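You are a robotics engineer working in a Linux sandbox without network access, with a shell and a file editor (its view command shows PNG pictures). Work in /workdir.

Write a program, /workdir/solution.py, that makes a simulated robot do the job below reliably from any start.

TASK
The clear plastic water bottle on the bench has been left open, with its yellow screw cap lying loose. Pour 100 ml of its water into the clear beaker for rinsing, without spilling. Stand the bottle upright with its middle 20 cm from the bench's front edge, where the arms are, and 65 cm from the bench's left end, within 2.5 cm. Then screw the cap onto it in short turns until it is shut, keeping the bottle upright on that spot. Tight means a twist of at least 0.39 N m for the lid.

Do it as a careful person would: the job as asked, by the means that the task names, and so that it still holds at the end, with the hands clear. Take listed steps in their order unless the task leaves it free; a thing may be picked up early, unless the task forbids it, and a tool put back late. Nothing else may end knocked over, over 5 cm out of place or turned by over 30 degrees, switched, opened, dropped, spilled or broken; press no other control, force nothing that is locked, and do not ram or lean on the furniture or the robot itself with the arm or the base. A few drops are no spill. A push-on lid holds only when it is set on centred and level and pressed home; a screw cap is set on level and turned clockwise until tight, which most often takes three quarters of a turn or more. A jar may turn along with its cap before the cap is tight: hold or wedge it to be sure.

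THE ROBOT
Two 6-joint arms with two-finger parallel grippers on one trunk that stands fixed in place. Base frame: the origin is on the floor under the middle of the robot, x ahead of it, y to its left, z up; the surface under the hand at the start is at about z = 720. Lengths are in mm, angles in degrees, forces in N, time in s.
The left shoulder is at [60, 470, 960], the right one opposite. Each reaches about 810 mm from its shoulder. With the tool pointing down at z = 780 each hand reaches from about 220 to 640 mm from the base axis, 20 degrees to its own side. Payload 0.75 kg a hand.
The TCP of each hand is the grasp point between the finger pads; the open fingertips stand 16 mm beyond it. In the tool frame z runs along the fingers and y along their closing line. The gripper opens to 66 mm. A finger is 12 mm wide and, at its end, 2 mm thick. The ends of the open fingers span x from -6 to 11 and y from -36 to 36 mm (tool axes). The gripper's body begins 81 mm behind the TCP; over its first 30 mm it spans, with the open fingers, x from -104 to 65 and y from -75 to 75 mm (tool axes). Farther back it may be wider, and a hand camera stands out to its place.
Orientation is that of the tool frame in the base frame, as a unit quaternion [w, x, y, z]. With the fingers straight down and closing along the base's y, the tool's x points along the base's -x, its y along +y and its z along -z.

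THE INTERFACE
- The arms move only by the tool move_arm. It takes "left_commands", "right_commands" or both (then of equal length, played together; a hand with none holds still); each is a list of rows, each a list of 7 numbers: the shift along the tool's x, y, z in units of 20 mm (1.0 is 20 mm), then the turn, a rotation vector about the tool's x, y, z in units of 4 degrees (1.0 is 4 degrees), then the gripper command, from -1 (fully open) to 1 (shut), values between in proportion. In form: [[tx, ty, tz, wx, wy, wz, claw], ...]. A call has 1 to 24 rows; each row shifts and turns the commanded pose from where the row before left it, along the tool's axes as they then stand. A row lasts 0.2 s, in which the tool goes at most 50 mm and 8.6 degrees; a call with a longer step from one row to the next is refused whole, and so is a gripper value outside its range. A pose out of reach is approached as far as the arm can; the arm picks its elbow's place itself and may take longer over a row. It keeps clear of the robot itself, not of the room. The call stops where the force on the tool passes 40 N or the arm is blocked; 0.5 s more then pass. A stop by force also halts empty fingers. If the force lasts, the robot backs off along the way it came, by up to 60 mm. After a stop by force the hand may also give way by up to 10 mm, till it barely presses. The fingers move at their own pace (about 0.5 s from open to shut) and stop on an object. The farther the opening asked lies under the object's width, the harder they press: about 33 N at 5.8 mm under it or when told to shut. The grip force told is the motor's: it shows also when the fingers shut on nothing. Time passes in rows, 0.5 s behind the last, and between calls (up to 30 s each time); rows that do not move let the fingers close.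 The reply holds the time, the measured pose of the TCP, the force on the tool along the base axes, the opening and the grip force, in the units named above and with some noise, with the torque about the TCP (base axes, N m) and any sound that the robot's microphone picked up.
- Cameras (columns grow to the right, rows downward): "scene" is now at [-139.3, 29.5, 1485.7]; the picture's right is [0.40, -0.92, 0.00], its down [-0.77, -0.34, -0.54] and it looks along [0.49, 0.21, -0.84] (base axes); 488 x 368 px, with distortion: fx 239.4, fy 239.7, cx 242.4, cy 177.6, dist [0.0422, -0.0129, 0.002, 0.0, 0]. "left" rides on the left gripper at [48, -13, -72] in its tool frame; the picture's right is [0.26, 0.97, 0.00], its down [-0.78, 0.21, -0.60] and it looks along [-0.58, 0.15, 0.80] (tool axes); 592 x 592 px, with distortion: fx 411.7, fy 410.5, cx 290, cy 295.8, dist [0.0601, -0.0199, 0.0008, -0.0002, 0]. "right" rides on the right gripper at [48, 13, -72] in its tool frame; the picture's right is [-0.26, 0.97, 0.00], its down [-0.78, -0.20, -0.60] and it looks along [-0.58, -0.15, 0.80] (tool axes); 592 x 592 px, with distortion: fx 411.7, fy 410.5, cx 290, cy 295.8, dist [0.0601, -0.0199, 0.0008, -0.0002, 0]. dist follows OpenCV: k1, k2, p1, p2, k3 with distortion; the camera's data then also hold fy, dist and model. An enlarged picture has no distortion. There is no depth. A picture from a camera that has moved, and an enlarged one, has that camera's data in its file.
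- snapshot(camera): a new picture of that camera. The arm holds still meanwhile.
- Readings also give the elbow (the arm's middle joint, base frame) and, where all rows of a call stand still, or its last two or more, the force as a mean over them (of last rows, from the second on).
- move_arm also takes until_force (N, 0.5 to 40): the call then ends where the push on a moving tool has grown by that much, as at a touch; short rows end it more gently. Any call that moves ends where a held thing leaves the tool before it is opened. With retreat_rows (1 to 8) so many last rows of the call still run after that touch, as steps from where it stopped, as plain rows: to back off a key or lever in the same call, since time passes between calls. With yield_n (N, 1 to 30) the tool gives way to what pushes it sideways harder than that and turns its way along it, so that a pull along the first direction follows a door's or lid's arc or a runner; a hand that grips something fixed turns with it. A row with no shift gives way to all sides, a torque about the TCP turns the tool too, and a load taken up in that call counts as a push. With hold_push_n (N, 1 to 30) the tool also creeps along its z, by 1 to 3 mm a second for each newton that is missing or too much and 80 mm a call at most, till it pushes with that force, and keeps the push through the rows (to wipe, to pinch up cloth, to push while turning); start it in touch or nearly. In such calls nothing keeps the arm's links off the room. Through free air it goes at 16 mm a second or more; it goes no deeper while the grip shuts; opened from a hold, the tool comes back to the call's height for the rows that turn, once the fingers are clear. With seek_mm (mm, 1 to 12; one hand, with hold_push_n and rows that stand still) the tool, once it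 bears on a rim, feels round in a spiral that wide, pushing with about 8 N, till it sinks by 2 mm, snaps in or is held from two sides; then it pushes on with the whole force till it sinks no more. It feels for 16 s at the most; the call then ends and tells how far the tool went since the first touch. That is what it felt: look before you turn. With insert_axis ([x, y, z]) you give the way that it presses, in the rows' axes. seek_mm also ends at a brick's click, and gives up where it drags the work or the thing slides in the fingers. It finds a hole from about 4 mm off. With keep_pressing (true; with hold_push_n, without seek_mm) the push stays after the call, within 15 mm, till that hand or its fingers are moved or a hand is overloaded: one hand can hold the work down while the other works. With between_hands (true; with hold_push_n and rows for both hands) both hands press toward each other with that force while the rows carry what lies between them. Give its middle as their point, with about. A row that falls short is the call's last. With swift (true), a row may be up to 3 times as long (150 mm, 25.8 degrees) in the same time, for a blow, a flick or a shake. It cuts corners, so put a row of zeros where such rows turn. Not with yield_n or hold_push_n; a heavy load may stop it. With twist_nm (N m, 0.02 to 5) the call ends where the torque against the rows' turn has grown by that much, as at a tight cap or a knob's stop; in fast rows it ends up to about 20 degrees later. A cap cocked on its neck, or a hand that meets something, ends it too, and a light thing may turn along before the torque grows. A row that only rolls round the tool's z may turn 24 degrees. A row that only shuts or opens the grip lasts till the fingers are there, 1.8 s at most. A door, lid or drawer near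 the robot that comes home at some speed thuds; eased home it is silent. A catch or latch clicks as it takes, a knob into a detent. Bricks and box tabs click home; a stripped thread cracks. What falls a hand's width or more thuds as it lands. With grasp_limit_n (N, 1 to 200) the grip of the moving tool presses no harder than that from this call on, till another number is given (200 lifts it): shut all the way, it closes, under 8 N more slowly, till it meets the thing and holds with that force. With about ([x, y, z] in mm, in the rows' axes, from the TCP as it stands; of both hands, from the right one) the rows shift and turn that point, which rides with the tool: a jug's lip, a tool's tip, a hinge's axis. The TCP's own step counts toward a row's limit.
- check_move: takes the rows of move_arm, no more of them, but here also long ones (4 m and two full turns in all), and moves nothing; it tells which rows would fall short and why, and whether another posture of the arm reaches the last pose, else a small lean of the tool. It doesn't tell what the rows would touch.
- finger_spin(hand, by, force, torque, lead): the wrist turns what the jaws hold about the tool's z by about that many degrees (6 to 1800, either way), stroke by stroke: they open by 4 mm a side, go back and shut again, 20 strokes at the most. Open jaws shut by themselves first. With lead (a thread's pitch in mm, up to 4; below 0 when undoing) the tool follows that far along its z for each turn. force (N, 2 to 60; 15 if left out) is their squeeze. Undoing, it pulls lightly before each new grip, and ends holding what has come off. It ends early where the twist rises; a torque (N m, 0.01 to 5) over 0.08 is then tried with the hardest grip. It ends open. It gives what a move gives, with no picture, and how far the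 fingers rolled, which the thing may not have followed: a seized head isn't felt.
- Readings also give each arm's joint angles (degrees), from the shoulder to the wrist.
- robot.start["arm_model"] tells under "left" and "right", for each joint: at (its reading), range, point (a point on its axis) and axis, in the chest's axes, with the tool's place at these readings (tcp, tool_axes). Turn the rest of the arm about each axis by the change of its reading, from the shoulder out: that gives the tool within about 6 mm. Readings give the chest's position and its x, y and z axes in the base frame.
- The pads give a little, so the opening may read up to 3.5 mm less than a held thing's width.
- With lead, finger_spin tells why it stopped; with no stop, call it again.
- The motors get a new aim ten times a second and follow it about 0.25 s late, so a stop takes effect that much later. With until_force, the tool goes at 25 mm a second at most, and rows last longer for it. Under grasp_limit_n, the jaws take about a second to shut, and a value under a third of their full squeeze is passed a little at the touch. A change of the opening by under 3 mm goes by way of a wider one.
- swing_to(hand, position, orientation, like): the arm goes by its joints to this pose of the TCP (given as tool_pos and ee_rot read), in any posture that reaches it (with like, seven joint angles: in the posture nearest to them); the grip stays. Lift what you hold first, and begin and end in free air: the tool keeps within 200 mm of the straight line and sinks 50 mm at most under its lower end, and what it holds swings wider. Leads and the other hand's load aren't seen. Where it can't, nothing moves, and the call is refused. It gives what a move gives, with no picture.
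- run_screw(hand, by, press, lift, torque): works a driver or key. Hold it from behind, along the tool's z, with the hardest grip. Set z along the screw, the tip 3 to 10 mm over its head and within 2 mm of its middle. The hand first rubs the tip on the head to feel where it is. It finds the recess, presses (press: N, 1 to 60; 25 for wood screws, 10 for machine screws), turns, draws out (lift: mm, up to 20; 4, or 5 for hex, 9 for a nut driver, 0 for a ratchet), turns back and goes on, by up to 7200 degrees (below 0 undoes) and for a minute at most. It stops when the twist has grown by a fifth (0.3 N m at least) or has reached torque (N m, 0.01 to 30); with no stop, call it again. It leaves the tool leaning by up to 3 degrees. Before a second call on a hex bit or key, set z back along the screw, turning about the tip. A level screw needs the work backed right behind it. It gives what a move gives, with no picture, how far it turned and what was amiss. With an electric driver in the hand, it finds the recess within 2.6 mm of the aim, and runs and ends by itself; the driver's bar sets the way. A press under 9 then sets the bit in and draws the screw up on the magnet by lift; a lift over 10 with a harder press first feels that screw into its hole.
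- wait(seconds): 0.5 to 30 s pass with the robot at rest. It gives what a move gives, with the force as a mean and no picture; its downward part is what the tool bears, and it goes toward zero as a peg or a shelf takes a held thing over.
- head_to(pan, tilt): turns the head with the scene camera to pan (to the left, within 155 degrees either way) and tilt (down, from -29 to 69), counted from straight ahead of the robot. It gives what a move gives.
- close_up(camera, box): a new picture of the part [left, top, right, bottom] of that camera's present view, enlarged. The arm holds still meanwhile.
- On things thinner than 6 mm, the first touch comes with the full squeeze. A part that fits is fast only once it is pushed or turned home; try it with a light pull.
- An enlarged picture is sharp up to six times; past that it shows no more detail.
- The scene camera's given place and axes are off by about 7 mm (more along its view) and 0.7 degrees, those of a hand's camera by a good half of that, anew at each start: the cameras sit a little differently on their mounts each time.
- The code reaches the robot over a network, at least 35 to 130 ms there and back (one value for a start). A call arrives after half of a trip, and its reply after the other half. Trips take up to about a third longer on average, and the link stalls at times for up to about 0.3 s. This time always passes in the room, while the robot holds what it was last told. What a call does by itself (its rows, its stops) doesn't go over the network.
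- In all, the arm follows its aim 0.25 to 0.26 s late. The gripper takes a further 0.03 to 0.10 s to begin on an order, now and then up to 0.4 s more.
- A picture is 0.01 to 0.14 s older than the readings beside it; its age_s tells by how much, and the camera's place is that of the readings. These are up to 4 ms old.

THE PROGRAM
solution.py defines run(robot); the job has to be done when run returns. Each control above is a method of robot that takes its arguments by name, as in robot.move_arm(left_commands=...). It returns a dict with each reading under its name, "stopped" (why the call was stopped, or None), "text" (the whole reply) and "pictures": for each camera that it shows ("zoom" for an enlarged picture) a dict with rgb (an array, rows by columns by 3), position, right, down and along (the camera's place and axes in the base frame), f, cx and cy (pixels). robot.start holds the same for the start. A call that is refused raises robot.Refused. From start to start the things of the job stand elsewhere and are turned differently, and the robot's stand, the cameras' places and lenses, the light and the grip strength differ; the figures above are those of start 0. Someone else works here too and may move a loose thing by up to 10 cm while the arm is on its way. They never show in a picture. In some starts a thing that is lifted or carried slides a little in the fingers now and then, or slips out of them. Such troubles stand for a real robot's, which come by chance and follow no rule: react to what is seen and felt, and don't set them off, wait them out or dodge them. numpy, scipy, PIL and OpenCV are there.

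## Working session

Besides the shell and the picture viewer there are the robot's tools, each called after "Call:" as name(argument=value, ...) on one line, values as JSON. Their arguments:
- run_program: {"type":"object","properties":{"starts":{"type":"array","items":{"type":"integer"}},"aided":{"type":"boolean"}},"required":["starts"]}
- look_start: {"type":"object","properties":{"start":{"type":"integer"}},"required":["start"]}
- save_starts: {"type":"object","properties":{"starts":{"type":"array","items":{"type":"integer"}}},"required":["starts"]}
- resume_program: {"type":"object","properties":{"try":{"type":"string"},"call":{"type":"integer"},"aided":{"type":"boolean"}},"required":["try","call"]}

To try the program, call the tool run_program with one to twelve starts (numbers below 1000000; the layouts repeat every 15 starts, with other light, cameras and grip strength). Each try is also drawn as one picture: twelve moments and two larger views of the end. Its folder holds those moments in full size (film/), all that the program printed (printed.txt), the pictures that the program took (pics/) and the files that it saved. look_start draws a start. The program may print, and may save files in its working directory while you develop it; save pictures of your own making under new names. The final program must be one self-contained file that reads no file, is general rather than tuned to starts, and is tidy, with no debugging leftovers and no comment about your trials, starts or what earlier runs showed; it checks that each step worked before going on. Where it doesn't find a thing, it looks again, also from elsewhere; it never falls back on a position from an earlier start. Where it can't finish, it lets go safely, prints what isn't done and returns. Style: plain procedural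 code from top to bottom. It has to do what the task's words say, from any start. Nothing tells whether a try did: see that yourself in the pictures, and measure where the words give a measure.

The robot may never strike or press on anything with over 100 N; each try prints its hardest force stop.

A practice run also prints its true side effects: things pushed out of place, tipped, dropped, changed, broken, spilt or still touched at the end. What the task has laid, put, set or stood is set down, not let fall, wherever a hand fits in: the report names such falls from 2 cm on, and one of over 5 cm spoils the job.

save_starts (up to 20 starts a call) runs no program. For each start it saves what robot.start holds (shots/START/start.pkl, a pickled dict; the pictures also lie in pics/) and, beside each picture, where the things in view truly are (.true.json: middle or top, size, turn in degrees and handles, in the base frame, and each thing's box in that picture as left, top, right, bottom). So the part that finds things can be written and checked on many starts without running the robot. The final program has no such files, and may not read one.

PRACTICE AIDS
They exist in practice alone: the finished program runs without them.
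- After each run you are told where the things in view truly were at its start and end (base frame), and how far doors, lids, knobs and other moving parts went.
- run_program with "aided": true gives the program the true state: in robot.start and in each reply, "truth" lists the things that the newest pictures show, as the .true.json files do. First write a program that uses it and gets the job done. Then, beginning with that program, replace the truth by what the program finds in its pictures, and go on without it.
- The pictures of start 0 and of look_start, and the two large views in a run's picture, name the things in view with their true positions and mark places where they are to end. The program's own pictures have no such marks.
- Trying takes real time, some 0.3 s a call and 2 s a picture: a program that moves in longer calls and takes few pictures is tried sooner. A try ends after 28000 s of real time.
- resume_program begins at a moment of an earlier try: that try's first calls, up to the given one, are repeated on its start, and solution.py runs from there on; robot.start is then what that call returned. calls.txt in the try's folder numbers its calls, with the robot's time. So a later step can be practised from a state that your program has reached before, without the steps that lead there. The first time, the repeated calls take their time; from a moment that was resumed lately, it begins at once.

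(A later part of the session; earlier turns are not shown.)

```bash
cd /workdir && cat exp.py && cat hooks.py && wc -l parts/*.py
```

```text
def run(robot):
    begin(robot)
    restore(robot, '/workdir/runs/022_start38/poured.pkl')
    state['reading'] = robot.start
    attempt(stand_and_cap, 2)
    attempt(tighten, 2)
    attempt(leave_bottle, 1)
    tell('end')
import pickle, time, os
np.set_printoptions(precision=2, suppress=True, linewidth=200)
def _say(*a):
    with open('notes.txt', 'a') as f: print(*a, file=f)
def note(*a):
    _say('%6.1f' % state['reading']['t'], *[('%.2f' % x if isinstance(x, (float, np.floating)) else x) for x in a])
def keep(name, **more):
    pickle.dump(dict(state={k: v for k, v in state.items() if k != 'robot'}, **more), open(name + '.pkl', 'wb'))
    _say('KEPT', name, 'call', state['robot']._n - 1)
def restore(robot, path):
    d = pickle.load(open(path, 'rb')); state.update(d['state']); state['robot'] = robot; return d
def tell(tag, names=('deionised water bottle', 'lab beaker', 'lid')):
    if 'truth' not in state['robot'].start: return
    t = state['robot'].snapshot(camera='scene').get('truth') or []
    _say('  T', tag, state['reading']['t'], *['%s %d,%d,%d t%s y%d;' % (o['name'][-6:], *o['centre'], o.get('tilt'), o.get('yaw') or 0) for o in t if o['name'] in names])
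_view_of = view_of
def view_of(camera, picture):
    v = _view_of(camera, picture)
    if state.get('saving', True) and np.any(state['mounts'][camera]):
        os.makedirs('views', exist_ok=True)
        ok, png = cv2.imencode('.png', v['rgb'])
        pickle.dump({**v, 'rgb': png, 'tools': {h: tool(h) for h in SIDE}, 'held': dict(state['held']), 't': state['reading']['t']}, open('views/%03d_%s.pkl' % (state['robot']._n, camera), 'wb'))
    return v
_call = call
def call(control, **arguments):
    r = _call(control, **arguments)
    if r.get('stopped'): note('STOPPED', control, r['stopped'])
    for line in r['text'].splitlines():
        if 'sound' in line or 'heard' in line or 'microphone' in line: note('SOUND', line)
    with open('log.pkl', 'ab') as f:
        pickle.dump(dict(n=state['robot']._n, control=control, args=arguments, reading={k: v for k, v in r.items() if k not in ('pictures', 'text')}, cmd=dict(state['command'])), f)
    return r
  283 parts/p1_arm.py
  118 parts/p2_cam.py
  149 parts/p3_find.py
   89 parts/p4_plan.py
   79 parts/p5_survey.py
  552 parts/p6_job.py
 1270 total
```

Call:
resume_program(try="022_start38", call=221, aided=true)

```text
start 38: the program ran to its end; ended at 692 s after 283 calls; force stops 1, the hardest at 40 N; side effects: none; picture: runs/023_start38/film.png
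truly, at the start (base frame, mm): deionised water bottle middle [612.0, -98.0, 826.0], turned 11.0 degrees; lab beaker middle [477.0, 108.0, 767.0], turned 6.0 degrees; bench top top [610.0, -320.0, 720.0], turned -90.0 degrees; lid middle [390.0, 100.0, 726.0], turned -90.0 degrees; creased connector part middle [609.0, -190.0, 736.0], turned -105.0 degrees; lot card middle [590.0, -300.0, 721.0], turned -95.0 degrees; connector part middle [604.0, -385.0, 736.0], turned -98.0 degrees
truly, at the end (base frame, mm): deionised water bottle middle [452.0, 6.0, 826.0], turned 20.0 degrees; lab beaker middle [530.0, 42.0, 767.0], turned 4.0 degrees; bench top top [610.0, -320.0, 720.0], turned -90.0 degrees; lid middle [452.0, 6.0, 930.0], turned 47.0 degrees; lot card middle [590.0, -300.0, 721.0], turned -95.0 degrees; creased connector part middle [609.0, -190.0, 736.0], turned -105.0 degrees; ioniser fan middle [670.0, 548.0, 835.0], turned to -0.0 degrees (shut 0.0, open 360.0); part tray middle [750.0, -300.0, 724.0], turned -90.0 degrees; tester switch middle [657.0, 0.0, 746.0], turned to -12.0 degrees (shut -12.0, open 12.0)
truly, parts that move: ioniser fan turns from 0 (shut) to 360 (open) degrees: -0 at the start, -0 to -0 on the way, -0 at the end; ioniser switch turns from -12 (shut) to 12 (open) degrees: -12 at the start, -12 to -12 on the way, -12 at the end; tester socket contacts slides from 0 (shut) to 2 (open) mm: -0 at the start, -0 to -0 on the way, -0 at the end; test button slides from 0 (shut) to 3 (open) mm: -0 at the start, -0 to -0 on the way, -0 at the end; tester switch turns from -12 (shut) to 12 (open) degrees: -12 at the start, -12 to -12 on the way, -12 at the end; parts scale tare button slides from 0 (shut) to 2 (open) mm: -0 at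 the start, -0 to -0 on the way, -0 at the end
tighten: the left arm was stopped on its way
```

```bash
cd /workdir && cat runs/023_start38/notes.txt; cat runs/023_start38/printed.txt
```

```text
 367.2 follow [-0.38  0.    0.65] 0.31 1.14
 372.9 follow [-0.93  0.   -0.63] -0.82 1.08
 372.9 find filled beaker [511.5  36. ] 0.61
 372.9 find cap [393.5  94.5] 0.98
 381.9 confirm filled beaker [2.4 0.9] 0.62
  T pinched 395.2 bottle 428,-257,989 t1 y11; beaker 505,42,768 t0 y4; lid 390,100,726 t0 y-90;
  T carried 403.9 bottle 427,-257,990 t1 y11; beaker 527,43,787 t1 y4; lid 390,100,726 t0 y-90;
  T released 410.7 bottle 427,-257,990 t1 y11; beaker 530,42,767 t0 y4; lid 390,100,726 t0 y-90;
 421.8 find filled beaker [535.5  36. ] 0.55
 421.8 find cap [393.5  94.5] 0.98
 421.8 cap grip 1.00 -73.39
 430.0 confirm lying cap [2.1 2.1] 1.16
 433.5 confirm lying cap [ 0.6 -0.6] 1.13
 449.5 glide [-0.22  0.5  -0.74]
 452.1 cap in hand [ 1.86  0.61 13.34] [-0.34 -0.   -0.94] 1.68 30.50 32.80
  T cap gripped 452.1 bottle 427,-258,993 t1 y11; beaker 530,42,767 t0 y4; lid 391,101,727 t0 y-90;
 457.3 cap in hand [ 1.88  0.61 13.36] [-0.32 -0.   -0.95] 1.80 30.50 32.70
KEPT cap call 90
 459.9 stand 0.51 50
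 464.6 follow [0.73 0.   1.01] 0.84 1.16
 470.5 follow [ 0.18  0.   -0.71] -0.41 1.15
  T down 483.5 bottle 451,8,826 t0 y20; beaker 530,42,767 t0 y4; lid 408,186,969 t2 y-49;
 487.0 standing [0.25 1.81 1.71] 1.25
 498.2 standing [ 0.53 -0.25  2.2 ] 1.17
 498.2 bottle in hand [-92.49  -0.53 -16.32] [-0.99 -0.   -0.17] 57.00 32.30
  T stood 498.2 bottle 451,7,826 t0 y21; beaker 530,42,767 t0 y4; lid 408,186,971 t2 y-49;
KEPT stood call 126
 504.4 cap in hand [ 2.15  0.61 14.19] [-0.27 -0.   -0.96] 1.42 30.50 32.50
 504.4 confirm bottle [-0.3  0. ] 0.58
 517.0 lowered [  0.48  -0.29 935.17]
  T seated 517.0 bottle 451,7,827 t0 y21; beaker 530,42,767 t0 y4; lid 450,6,936 t4 y-49;
KEPT seated call 144
 526.2 nod left -3.00 -0.50
 527.4 STOPPED move_arm stopped in row 1 (left hand): the force on the tool passed its limit at 40 N (the readings are from after the stop); the commanded pose is now the measured one
 527.4 TROUBLE the left arm was stopped on its way
  T trouble 527.4 bottle 451,7,827 t0 y21; beaker 530,42,767 t0 y4; lid 451,8,933 t0 y-49;
 544.5 nod left -3.10 -0.80
 551.8 confirm seated cap [0.3 0.3] 0.96
 557.7 confirm seated cap [0. 0.] 0.94
 570.3 glide [0.66 0.33 2.32]
 572.3 confirm seated cap [0.6 0. ] 0.73
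 572.3 cap in tool [ 1.56  1.1  11.3 ]
 576.7 stroke 0 True 0.07 -0.03 [ 2.6   0.63 11.37] [457.56   4.06 828.38]
  T  576.7 bottle 452,7,827 t0 y20; beaker 530,42,767 t0 y4; lid 451,7,933 t0 y-85;
 582.4 confirm seated cap [ 1.2 -0.6] 0.83
 583.8 cap in tool [ 1.2  -0.28 11.65]
 587.7 stroke 1 True 0.22 -0.02 [ 2.31  1.   11.37] [458.57   3.36 827.99]
  T  587.7 bottle 452,6,827 t1 y20; beaker 530,42,767 t0 y4; lid 452,6,932 t1 y-121;
 593.6 confirm seated cap [ 0.9 -0.9] 0.92
 593.6 cap in tool [ 1.7   0.43 12.35]
 598.1 stroke 2 True -0.06 -0.01 [ 2.38  0.99 12.45] [458.37   3.46 828.39]
  T  598.1 bottle 452,6,827 t1 y20; beaker 530,42,767 t0 y4; lid 451,6,932 t1 y-157;
 603.7 confirm seated cap [ 0.3 -0.9] 0.98
 603.7 cap in tool [ 2.13  0.7  12.43]
 608.2 stroke 3 True 0.28 -0.01 [ 2.89  0.65 12.4 ] [458.16   3.56 828.18]
  T  608.2 bottle 452,6,827 t1 y20; beaker 530,42,767 t0 y4; lid 451,6,932 t1 y167;
 614.1 confirm seated cap [-0.9 -0.6] 1.01
 615.5 cap in tool [ 3.18  1.11 13.53]
 619.4 stroke 4 True 0.78 0.07 [ 3.66  0.03 13.01] [457.97   3.66 828.09]
  T  619.4 bottle 452,6,827 t1 y20; beaker 530,42,767 t0 y4; lid 451,5,931 t1 y132;
 625.5 confirm seated cap [-0.6 -1.5] 1.02
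 626.9 cap in tool [ 1.3   0.1  14.58]
 630.8 stroke 5 True 0.65 0.07 [ 2.28 -0.43 14.04] [458.78   2.66 827.99]
  T  630.8 bottle 453,6,827 t1 y20; beaker 530,42,767 t0 y4; lid 451,4,931 t1 y96;
 636.6 confirm seated cap [-0.9 -2.1] 1.02
 636.6 cap in tool [ 1.71  0.71 14.52]
 641.1 stroke 6 True 0.58 0.26 [ 2.19  0.01 14.7 ] [458.66   3.07 828.69]
  T  641.1 bottle 452,6,827 t1 y20; beaker 530,42,767 t0 y4; lid 451,4,931 t1 y62;
 646.3 confirm seated cap [-2.4 -2.1] 1.02
 647.6 cap in tool [ 2.2  -0.24 14.78]
 651.2 STOPPED move_arm stopped in row 4 (left hand): the torque grew by the amount asked; the commanded pose is now the measured one
 651.2 stroke 7 False 24.06 -0.18 [ 3.31 -1.28 14.45] [457.96   3.37 828.19]
  T  651.2 bottle 452,6,827 t1 y20; beaker 530,42,767 t0 y4; lid 451,4,931 t1 y50;
 652.6 wind 0.01 -0.06 30.80
 653.9 wind 0.39 -0.40 30.80
 655.2 wind 0.59 -0.65 30.80
 659.4 confirm seated cap [-0.3 -2.4] 1.02
 660.8 cap in tool [ 1.83  0.61 17.42]
 663.7 STOPPED move_arm stopped in row 3 (left hand): the torque grew by the amount asked; the commanded pose is now the measured one
 663.7 stroke 8 False 32.80 -0.46 [ 3.89 -0.26 17.19] [459.18   2.28 828.  ]
  T  663.7 bottle 453,5,827 t1 y20; beaker 530,42,767 t0 y4; lid 453,3,930 t1 y47;
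 665.1 wind -0.24 0.30 30.40
 666.4 wind 0.14 -0.11 30.40
 667.7 wind 0.45 -0.47 30.40
 668.9 wind 0.69 -0.59 30.40
  T tight 670.4 bottle 453,5,827 t1 y20; beaker 530,42,767 t0 y4; lid 453,4,930 t1 y46;
KEPT tight call 266
 690.8 find shut bottle [449.5   0. ] 1.00
 690.8 end 6.82
  T end 690.8 bottle 452,6,826 t0 y20; beaker 530,42,767 t0 y4; lid 452,6,930 t0 y47;
tighten: the left arm was stopped on its way
```

```bash
cd /workdir && cat parts/p1_arm.py parts/p2_cam.py
```

```text
"""Pour 100 ml from the bottle into the beaker, stand the bottle on its spot and screw its cap on."""
import cv2
import numpy as np
from scipy.optimize import least_squares
from scipy.spatial.transform import Rotation

X, Y, Z = np.eye(3)

# The robot (mm, degrees).
SIDE = {'left': 1.0, 'right': -1.0}
SHOULDER = np.array([60.0, 470.0, 960.0])
UPPER_ARM = np.array([59.55, 0.0, 300.0])
FOREARM, WRIST_TO_TCP = 300.0, 199.8
JOINT_LOW = np.array([-165, -95, 12, -165, -96, -165])
JOINT_HIGH = np.array([165, 62, 168, 165, 117, 165])
TOOL_AXES = np.array([[0.0, 0, 1], [0, 1, 0], [-1, 0, 0]])
STICKING = np.array([0.1, 0.4, 0.2, 0.1, 0.1, 0.1])
PLATFORM_FRONT, PLATFORM_TOP = 185.0, 835.0
LEFT_CAMERA = np.array([48.0, -13.0, -72.0])
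OPEN, AJAR, NARROW, SHUT = -1.0, -0.5, 0.2, 1.0

# The things (mm). Heights count from the bench.
BENCH_Z = 720.0
BOTTLE_RADIUS, BOTTLE_HEIGHT, RING_RADIUS, RING_HEIGHT = 32.0, 213.0, 14.5, 199.5
LABEL_BOTTOM, LABEL_LINE = 63.6, 111.3
BEAKER_RADIUS, BEAKER_HEIGHT, BEAKER_FOOT_RADIUS = 34.5, 94.3, 24.0
BEAKER_BORE, BEAKER_FLOOR, MENISCUS = 32.6, 2.3, 1.1
CAP_RADIUS, CAP_EDGE_RADIUS, CAP_HEIGHT = 16.0, 15.0, 13.0
# How each thing looks from above: at each height, circles (radius, weight) that are or are not yellow or dark.
CAP_EDGE = [(CAP_EDGE_RADIUS - 1, 1.0), (CAP_EDGE_RADIUS + 1.5, -1.0)]
PATTERNS = {
    'bottle': [(RING_HEIGHT, [(RING_RADIUS, 1.0), (3, -0.5), (23, -1.0)])],
    'cap': [(CAP_HEIGHT / 2, [(5, 0.3), (CAP_RADIUS - 2, 0.7), (CAP_RADIUS + 5, -0.3), (CAP_RADIUS + 14, -0.7)])],
    'beaker': [(BEAKER_HEIGHT, [(BEAKER_RADIUS, 0.6), (BEAKER_RADIUS - 5, -0.3), (BEAKER_RADIUS + 5, -0.3)]),
               (1.5, [(BEAKER_FOOT_RADIUS, 0.5), (BEAKER_FOOT_RADIUS - 8, -0.25), (BEAKER_FOOT_RADIUS + 6, -0.25)])],
    'filled beaker': [(BEAKER_HEIGHT, [(BEAKER_RADIUS, 1.0), (BEAKER_RADIUS - 5, -0.5), (BEAKER_RADIUS + 5, -0.5)])],
    'beaker rim': [(BEAKER_HEIGHT, [(BEAKER_RADIUS, 1.0), (BEAKER_RADIUS - 3, -0.5), (BEAKER_RADIUS + 3, -0.5)])],
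    'beaker foot': [(1.5, [(BEAKER_FOOT_RADIUS + off, weight) for off, weight in ((-2.8, -0.5), (-1.3, 0.5), (1.3, 0.5), (2.8, -0.5))])],
    'shut bottle': [(BOTTLE_HEIGHT, [(5, 0.3), (CAP_RADIUS - 3, 0.7), (CAP_RADIUS + 14, -1.0)])],
    'lying cap': [(height, CAP_EDGE) for height in (0.5, CAP_HEIGHT - 0.7)],
    'seated cap': [(BOTTLE_HEIGHT + 5.3, CAP_EDGE), (RING_HEIGHT, [(RING_RADIUS - 1, 0.6), (RING_RADIUS + 2.5, -0.6)])]}
SURE = {'bottle': 0.45, 'shut bottle': 0.6, 'cap': 0.75, 'lying cap': 0.9, 'seated cap': 0.7,
        'beaker': 0.35, 'filled beaker': 0.3, 'beaker rim': 0.3}
WIDTHS = {'left': (27.0, 34.0), 'right': (54.0, 63.5)}

# The job.
WANTED_ML = 100.0
FROM_FRONT, FROM_LEFT_END, SPOT_RADIUS = 200.0, 650.0, 25.0
TIGHT_NM, WRIST_FRICTION_NM = 0.39, 0.08

# What is known at present: the last readings, the commanded poses and the calibration.
state = {}


class Trouble(Exception):
    """A step did not work."""


def check(condition, complaint):
    if not condition:
        raise Trouble(complaint)


# ---------------------------------------------------------------- geometry

def rot(vector):
    """Rotation matrix of a rotation vector in degrees."""
    return cv2.Rodrigues(np.radians(np.asarray(vector, float)))[0]


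def rotvec(matrix):
    return Rotation.from_matrix(matrix).as_rotvec(degrees=True)


def unit(v):
    return v / np.linalg.norm(v, axis=-1, keepdims=True)


def heading(yaw):
    return rot(Z * yaw) @ X


def distance(a, b):
    return float(np.linalg.norm(np.subtract(a, b)))


def bearing(v):
    return np.degrees(np.arctan2(v[1], v[0]))


def at(xy, z):
    return np.array([xy[0], xy[1], z], float)


def pointing(yaw, pitch, roll=0.0):
    """Tool orientation with the fingers toward yaw and pitch degrees under the horizon."""
    return rot(Z * yaw) @ rot(Y * pitch) @ rot(X * roll) @ TOOL_AXES


def shoulder(hand):
    return SHOULDER * [1, SIDE[hand], 1]


def forward(hand, q):
    """Tool pose at the six joint angles q."""
    s = SIDE[hand]
    R = rot(-s * q[0] * Z) @ rot(q[1] * Y)
    p = shoulder(hand) + R @ UPPER_ARM
    R = R @ rot((q[2] - 90) * Y)
    p = p + FOREARM * R[:, 0]
    R = R @ rot(-s * q[3] * X) @ rot(q[4] * Y) @ rot(-s * q[5] * X)
    return p + WRIST_TO_TCP * R[:, 0], R @ TOOL_AXES


def inverse(hand, p, R, near):
    """Joint angles for a tool pose, with the wrist bent the same way as in near; out of reach, the arm is stretched."""
    s = SIDE[hand]
    w = p - WRIST_TO_TCP * R[:, 2] - shoulder(hand)
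    upper, d = np.linalg.norm(UPPER_ARM), np.linalg.norm(w)
    lift = np.arccos(np.clip((upper ** 2 + d ** 2 - FOREARM ** 2) / (2 * upper * d), -1, 1))
    bend = np.arccos(np.clip((upper ** 2 + FOREARM ** 2 - d ** 2) / (2 * upper * FOREARM), -1, 1))
    rise = np.degrees(np.arcsin(w[2] / d) + lift)
    drop = 180 - rise - np.degrees(bend)
    q2 = bearing(UPPER_ARM[[0, 2]]) - rise
    W = (rot(Z * bearing(w)) @ rot(Y * drop)).T @ R @ TOOL_AXES.T
    a, b, c = bearing([-W[2, 0], W[1, 0]]), np.degrees(np.arccos(np.clip(W[0, 0], -1, 1))), bearing([W[0, 2], W[0, 1]])
    flip = 0 if near[4] > 0 else 180
    q = np.array([-s * bearing(w), q2, 90 + drop - q2, -s * (a + flip), np.copysign(b, near[4]), -s * (c + flip)])
    return near + (q - near + 180) % 360 - 180


def joint_margin(q):
    return min((q - JOINT_LOW).min(), (JOINT_HIGH - q).min())


# ---------------------------------------------------------------- moving the arms

def call(control, **arguments):
    try:
        state['reading'] = getattr(state['robot'], control)(**arguments)
    except state['robot'].Refused as refusal:
        raise Trouble(f'{control} was refused: {refusal}')
    return state['reading']


def joints(hand):
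    return np.delete(np.array(state['reading'][hand + '_joint angles'], float), 2)


def opening(hand):
    return state['reading'][hand + '_gripper_width']


def read_pose(hand):
    w, x, y, z = state['reading'][hand + '_ee_rot']
    return np.array(state['reading'][hand + '_tool_pos'], float), Rotation.from_quat([x, y, z, w]).as_matrix()


def corrected(hand, q, errors, p, R):
    """Where a frame that rides on the tool truly is, when it reads (p, R) at the joint readings q.

    errors holds the zero errors of the six joints, then the tilt and the shift of the arm's foot.
    """
    p0, R0 = forward(hand, q)
    p1, R1 = forward(hand, q + errors[:6])
    tilt = rot(errors[6:9])
    return shoulder(hand) + errors[9:] + tilt @ (p1 + R1 @ R0.T @ (p - p0) - shoulder(hand)), tilt @ R1 @ R0.T @ R


def tool(hand):
    """The true pose of the tool."""
    return corrected(hand, joints(hand), state['errors'][hand], *read_pose(hand))


def tool_at(hand, q):
    """The true pose of the tool at the joint readings q."""
    return corrected(hand, q, state['errors'][hand], *forward(hand, q))


def motor_angles(hand, p, R, near=None):
    """The joint readings at which the tool truly is at (p, R)."""
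    errors = state['errors'][hand]
    back = rot(errors[6:9]).T
    p = shoulder(hand) + back @ (p - shoulder(hand) - errors[9:])
    return inverse(hand, p, back @ R, joints(hand) if near is None else near) - errors[:6]


def rows_between(hand, start, end, step, turn):
    (p0, R0), (p1, R1) = start, end
    spin = rotvec(R0.T @ R1)
    n = int(np.ceil(max(np.linalg.norm(p1 - p0) / step, np.linalg.norm(spin) / turn, 1e-6)))
    return [[*((R0 @ rot(spin * i / n)).T @ (p1 - p0) / (20 * n)), *(spin / (4 * n)), state['grip'][hand]] for i in range(n)]


def drive(hand, postures, step=30.0, turn=6.0, rest=0, **options):
    """Lead the command in straight lines through the poses of these joint readings; False if the arm stopped."""
    poses = [state['command'][hand]] + [forward(hand, q) for q in postures]
    rows = [row for a, b in zip(poses, poses[1:]) for row in rows_between(hand, a, b, step, turn)]
    rows = np.array(rows + [[0] * 6 + [state['grip'][hand]]] * rest, float)
    for part in np.array_split(rows, -(-len(rows) // 24)):
        if call('move_arm', **{hand + '_commands': part.tolist()}, **options)['stopped']:
            state['command'][hand] = read_pose(hand)
            return False
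    state['command'][hand] = poses[-1]
    return True


def commanded(hand):
    """The joint readings of the commanded pose."""
    return inverse(hand, *state['command'][hand], joints(hand))


def move(hand, p, R, **options):
    """Go straight to (p, R) through free air."""
    check(drive(hand, [motor_angles(hand, p, R)], **options), f'the {hand} arm was stopped on its way')


def turn_joint(hand, number, by, **options):
    check(drive(hand, [commanded(hand) + by * np.eye(6)[number - 1]], **options), f'the {hand} arm was stopped')


def shoulder_lead(hand):
    """By how many degrees the shoulder's command lies below its reading."""
    return commanded(hand)[1] - joints(hand)[1]


def resting_lead(hand):
    """Nod the arm up and down again to feel the lead at which its shoulder, stuck by friction, does not creep."""
    leads = []
    for by in (-4, 4):
        turn_joint(hand, 2, by, step=12, rest=2)
        leads.append(shoulder_lead(hand))
    note('nod', hand, *leads)
    return np.mean(leads)


def ease(hand, lead):
    turn_joint(hand, 2, lead - shoulder_lead(hand))


def settle(hand, p, R, within=1.0, tries=12, weights=(1, 1, 1)):
    """Work against the joints' friction till the tool is at (p, R); gives what is still missing."""
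    goal, before, gain = motor_angles(hand, p, R), np.full(6, np.inf), np.full(6, 0.8)
    for _ in range(tries):
        here, axes = tool(hand)
        if np.linalg.norm((p - here) * weights) < within and np.linalg.norm(rotvec(R @ axes.T)) < 0.6 + 0.2 * within:
            break
        now = inverse(hand, *read_pose(hand), goal)
        gain = np.where(np.abs(now - before) < 0.3 * np.abs(goal - now), np.minimum(gain * 1.6, 4), 0.8)
        extra = np.clip((gain - 0.8) * (goal - now), -STICKING, STICKING)
        before = now
        if not drive(hand, [commanded(hand) + 0.8 * (goal - now) + extra]):
            break
    return p - tool(hand)[0]


def glide(hand, p, R, step=6.0, within=1.0, weights=(1, 1, 1)):
    """Go to (p, R) in short steps that keep to the straight line."""
    start = tool(hand)[0]
    parts = int(np.ceil(np.linalg.norm(p - start) / step))
    for point in np.linspace(start, p, parts + 1)[1:-1]:
        settle(hand, point, R, 2 * within, 3, weights)
    return settle(hand, p, R, within, 12, weights)


def swing(hand, q):
    """Go by the joints to the posture q, in free air."""
    p, R = forward(hand, q)
    call('swing_to', hand=hand, position=p.tolist(), orientation=np.roll(Rotation.from_matrix(R).as_quat(), 1).tolist(),
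         like=np.insert(q, 2, 0.0).tolist())
    state['command'][hand] = (p, R)


def set_grip(hand, value):
    state['grip'][hand] = value
    drive(hand, [], rest=3)


def holds(hand):
    """Whether the left hand is shut on the cap, or the right hand on the bottle."""
    return state['grip'][hand] == SHUT and WIDTHS[hand][0] < opening(hand) < WIDTHS[hand][1]


# ---------------------------------------------------------------- cameras

def view_of(camera, picture):
    """A picture with its lens and the pose that the camera has by the calibration."""
    view = dict(camera=camera, rgb=np.ascontiguousarray(picture['rgb']), dist=np.array(picture.get('dist', np.zeros(5)), float),
                K=np.array([[picture['f'], 0, picture['cx']], [0, picture.get('fy', picture['f']), picture['cy']], [0, 0, 1]]),
                read=(np.array(picture['position'], float),
                      Rotation.from_matrix(np.array([picture[k] for k in ('right', 'down', 'along')]).T).as_matrix()),
                q=joints(camera) if camera in SIDE else None)
    view['p'], view['R'] = camera_pose(view, state['errors'].get(camera), state['mounts'][camera])
    return view


def camera_pose(view, errors, mount):
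    p, R = view['read']
    p, R = p + R @ mount[3:], R @ rot(mount[:3])
    return (p, R) if view['q'] is None else corrected(view['camera'], view['q'], errors, p, R)


def snapshot(camera):
    """A picture taken at rest, with fresh readings to go with it."""
    call('wait', seconds=0.5)
    return view_of(camera, state['robot'].snapshot(camera=camera)['pictures'][camera])


def look_at(camera, point, radius, wide):
    """An enlarged picture of what lies within radius of the point; wide is a picture from the camera's present place."""
    height, width = wide['rgb'].shape[:2]
    half = wide['K'][0, 0] * radius / ((np.asarray(point) - wide['p']) @ wide['R'][:, 2])
    half = np.clip(half, width / 12, width / 2) * np.array([1, height / width])
    centre = np.clip(project(wide, point), half, [width, height] - half)
    box = [int(round(v)) for v in (*(centre - half), *(centre + half))]
    return view_of(camera, state['robot'].close_up(camera=camera, box=box)['pictures']['zoom'])


def in_hand(view):
    """A hand camera's view with its pose in that tool's frame."""
    p, R = tool(view['camera'])
    return dict(view, p=R.T @ (view['p'] - p), R=R.T @ view['R'])


def project(view, points):
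    """Pixels of points (any shape by 3) in the base frame."""
    local = (np.asarray(points, float) - view['p']) @ view['R']
    depth = np.maximum(local[..., 2], 1e-3)
    x, y = np.clip(local[..., 0] / depth, -1.6, 1.6), np.clip(local[..., 1] / depth, -1.6, 1.6)
    k1, k2, p1, p2 = view['dist'][:4]
    r2 = x * x + y * y
    radial = 1 + k1 * r2 + k2 * r2 * r2
    u, v = x * radial + 2 * p1 * x * y + p2 * (r2 + 2 * x * x), y * radial + p1 * (r2 + 2 * y * y) + 2 * p2 * x * y
    return np.stack([u, v], axis=-1) * np.diag(view['K'])[:2] + view['K'][:2, 2]


def sight_lines(view, pixels):
    """Directions of pixels in the camera's own axes."""
    flat = cv2.undistortPoints(np.array(pixels, float).reshape(-1, 1, 2), view['K'], view['dist'])[:, 0]
    return np.c_[flat, np.ones(len(flat))]


# ---------------------------------------------------------------- calibration

def landmarks(view):
    """SIFT features, leaving out the black parts of the robot."""
    grey = cv2.cvtColor(view['rgb'], cv2.COLOR_RGB2GRAY)
    black = cv2.morphologyEx((grey < 0.4 * np.percentile(grey, 80)).astype(np.uint8), cv2.MORPH_OPEN, np.ones((21, 21)))
    sift = cv2.SIFT_create(nfeatures=1200, contrastThreshold=0.012, enable_precise_upscale=True)
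    points, traits = sift.detectAndCompute(grey, 1 - cv2.dilate(black, np.ones((9, 9))))
    return sight_lines(view, [k.pt for k in points]), np.sqrt(traits / traits.sum(axis=1, keepdims=True))


def matched_lines(views):
    """For all pairs of views, the sight lines that meet: first view, second view, first line, second line."""
    found = [landmarks(view) for view in views]
    pairs = []
    for i, (lines_i, traits_i) in enumerate(found):
        for j, (lines_j, traits_j) in enumerate(found[:i]):
            if np.linalg.norm(views[i]['p'] - views[j]['p']) < 20:
                continue
            likeness = traits_i @ traits_j.T
            second, first = np.sqrt(np.abs(1 - np.partition(likeness, -2, axis=1)[:, -2:])).T
            clear = first < 0.75 * second
            a, b = lines_i[clear], lines_j[likeness.argmax(axis=1)[clear]]
            moved = np.linalg.norm(a - b, axis=1) > 0.01
            a, b = a[moved], b[moved]
            agree = cv2.findEssentialMat(a[:, :2], b[:, :2], np.eye(3), cv2.RANSAC, 0.999, 0.0025)[1] if len(a) >= 12 else None
            if agree is not None and agree.sum() >= 12:
                pairs += [(i, j, u, v) for u, v, ok in zip(a, b, agree.ravel()) if ok]
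    return [np.array(column) for column in zip(*pairs)]


def fit_calibration(views):
    """Find the joints' zero errors and the cameras' mounts with which the sight lines meet."""
    first, second, lines_a, lines_b = matched_lines(views)
    arm, mount = [1.0, 0.4, 0.4, 4, 2, 3, 0.3, 0.3, 0.1, 4, 4, 3], [0.3] * 3 + [4.0] * 3
    spread = np.array(arm + arm + mount + mount + [0.6] * 3 + [6.0] * 3)

    def unpack(x):
        x = x * spread
        return dict(zip(SIDE, x[:24].reshape(2, 12))), dict(zip((*SIDE, 'scene'), x[24:].reshape(3, 6)))

    def misses(x):
        errors, mounts = unpack(x)
        poses = [camera_pose(view, errors.get(view['camera']), mounts[view['camera']]) for view in views]
        p, R = np.array([pose[0] for pose in poses]), np.array([pose[1] for pose in poses])
        a, b = np.einsum('nij,nj->ni', R[first], lines_a), np.einsum('nij,nj->ni', R[second], lines_b)
        across_a, across_b = np.cross(p[first] - p[second], a), np.cross(p[first] - p[second], b)
        return 600 * (across_a * b).sum(axis=1) / np.sqrt((across_a ** 2 + across_b ** 2).sum(axis=1))

    x = np.zeros(len(spread))
    for scale in (30, 10, 3, 1.5, 0.8, 0.6, 0.6, 0.6):
        weight = 0.5 * scale / (scale ** 2 + misses(x) ** 2)
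        x = least_squares(lambda x: np.r_[misses(x) * weight, x], x, max_nfev=3).x
    state['errors'], state['mounts'] = unpack(x)
    for view in views:
        view['p'], view['R'] = camera_pose(view, state['errors'].get(view['camera']), state['mounts'][view['camera']])
    check(len(first) > 500 and np.median(np.abs(misses(x))) < 1, 'the cameras could not be calibrated')
```

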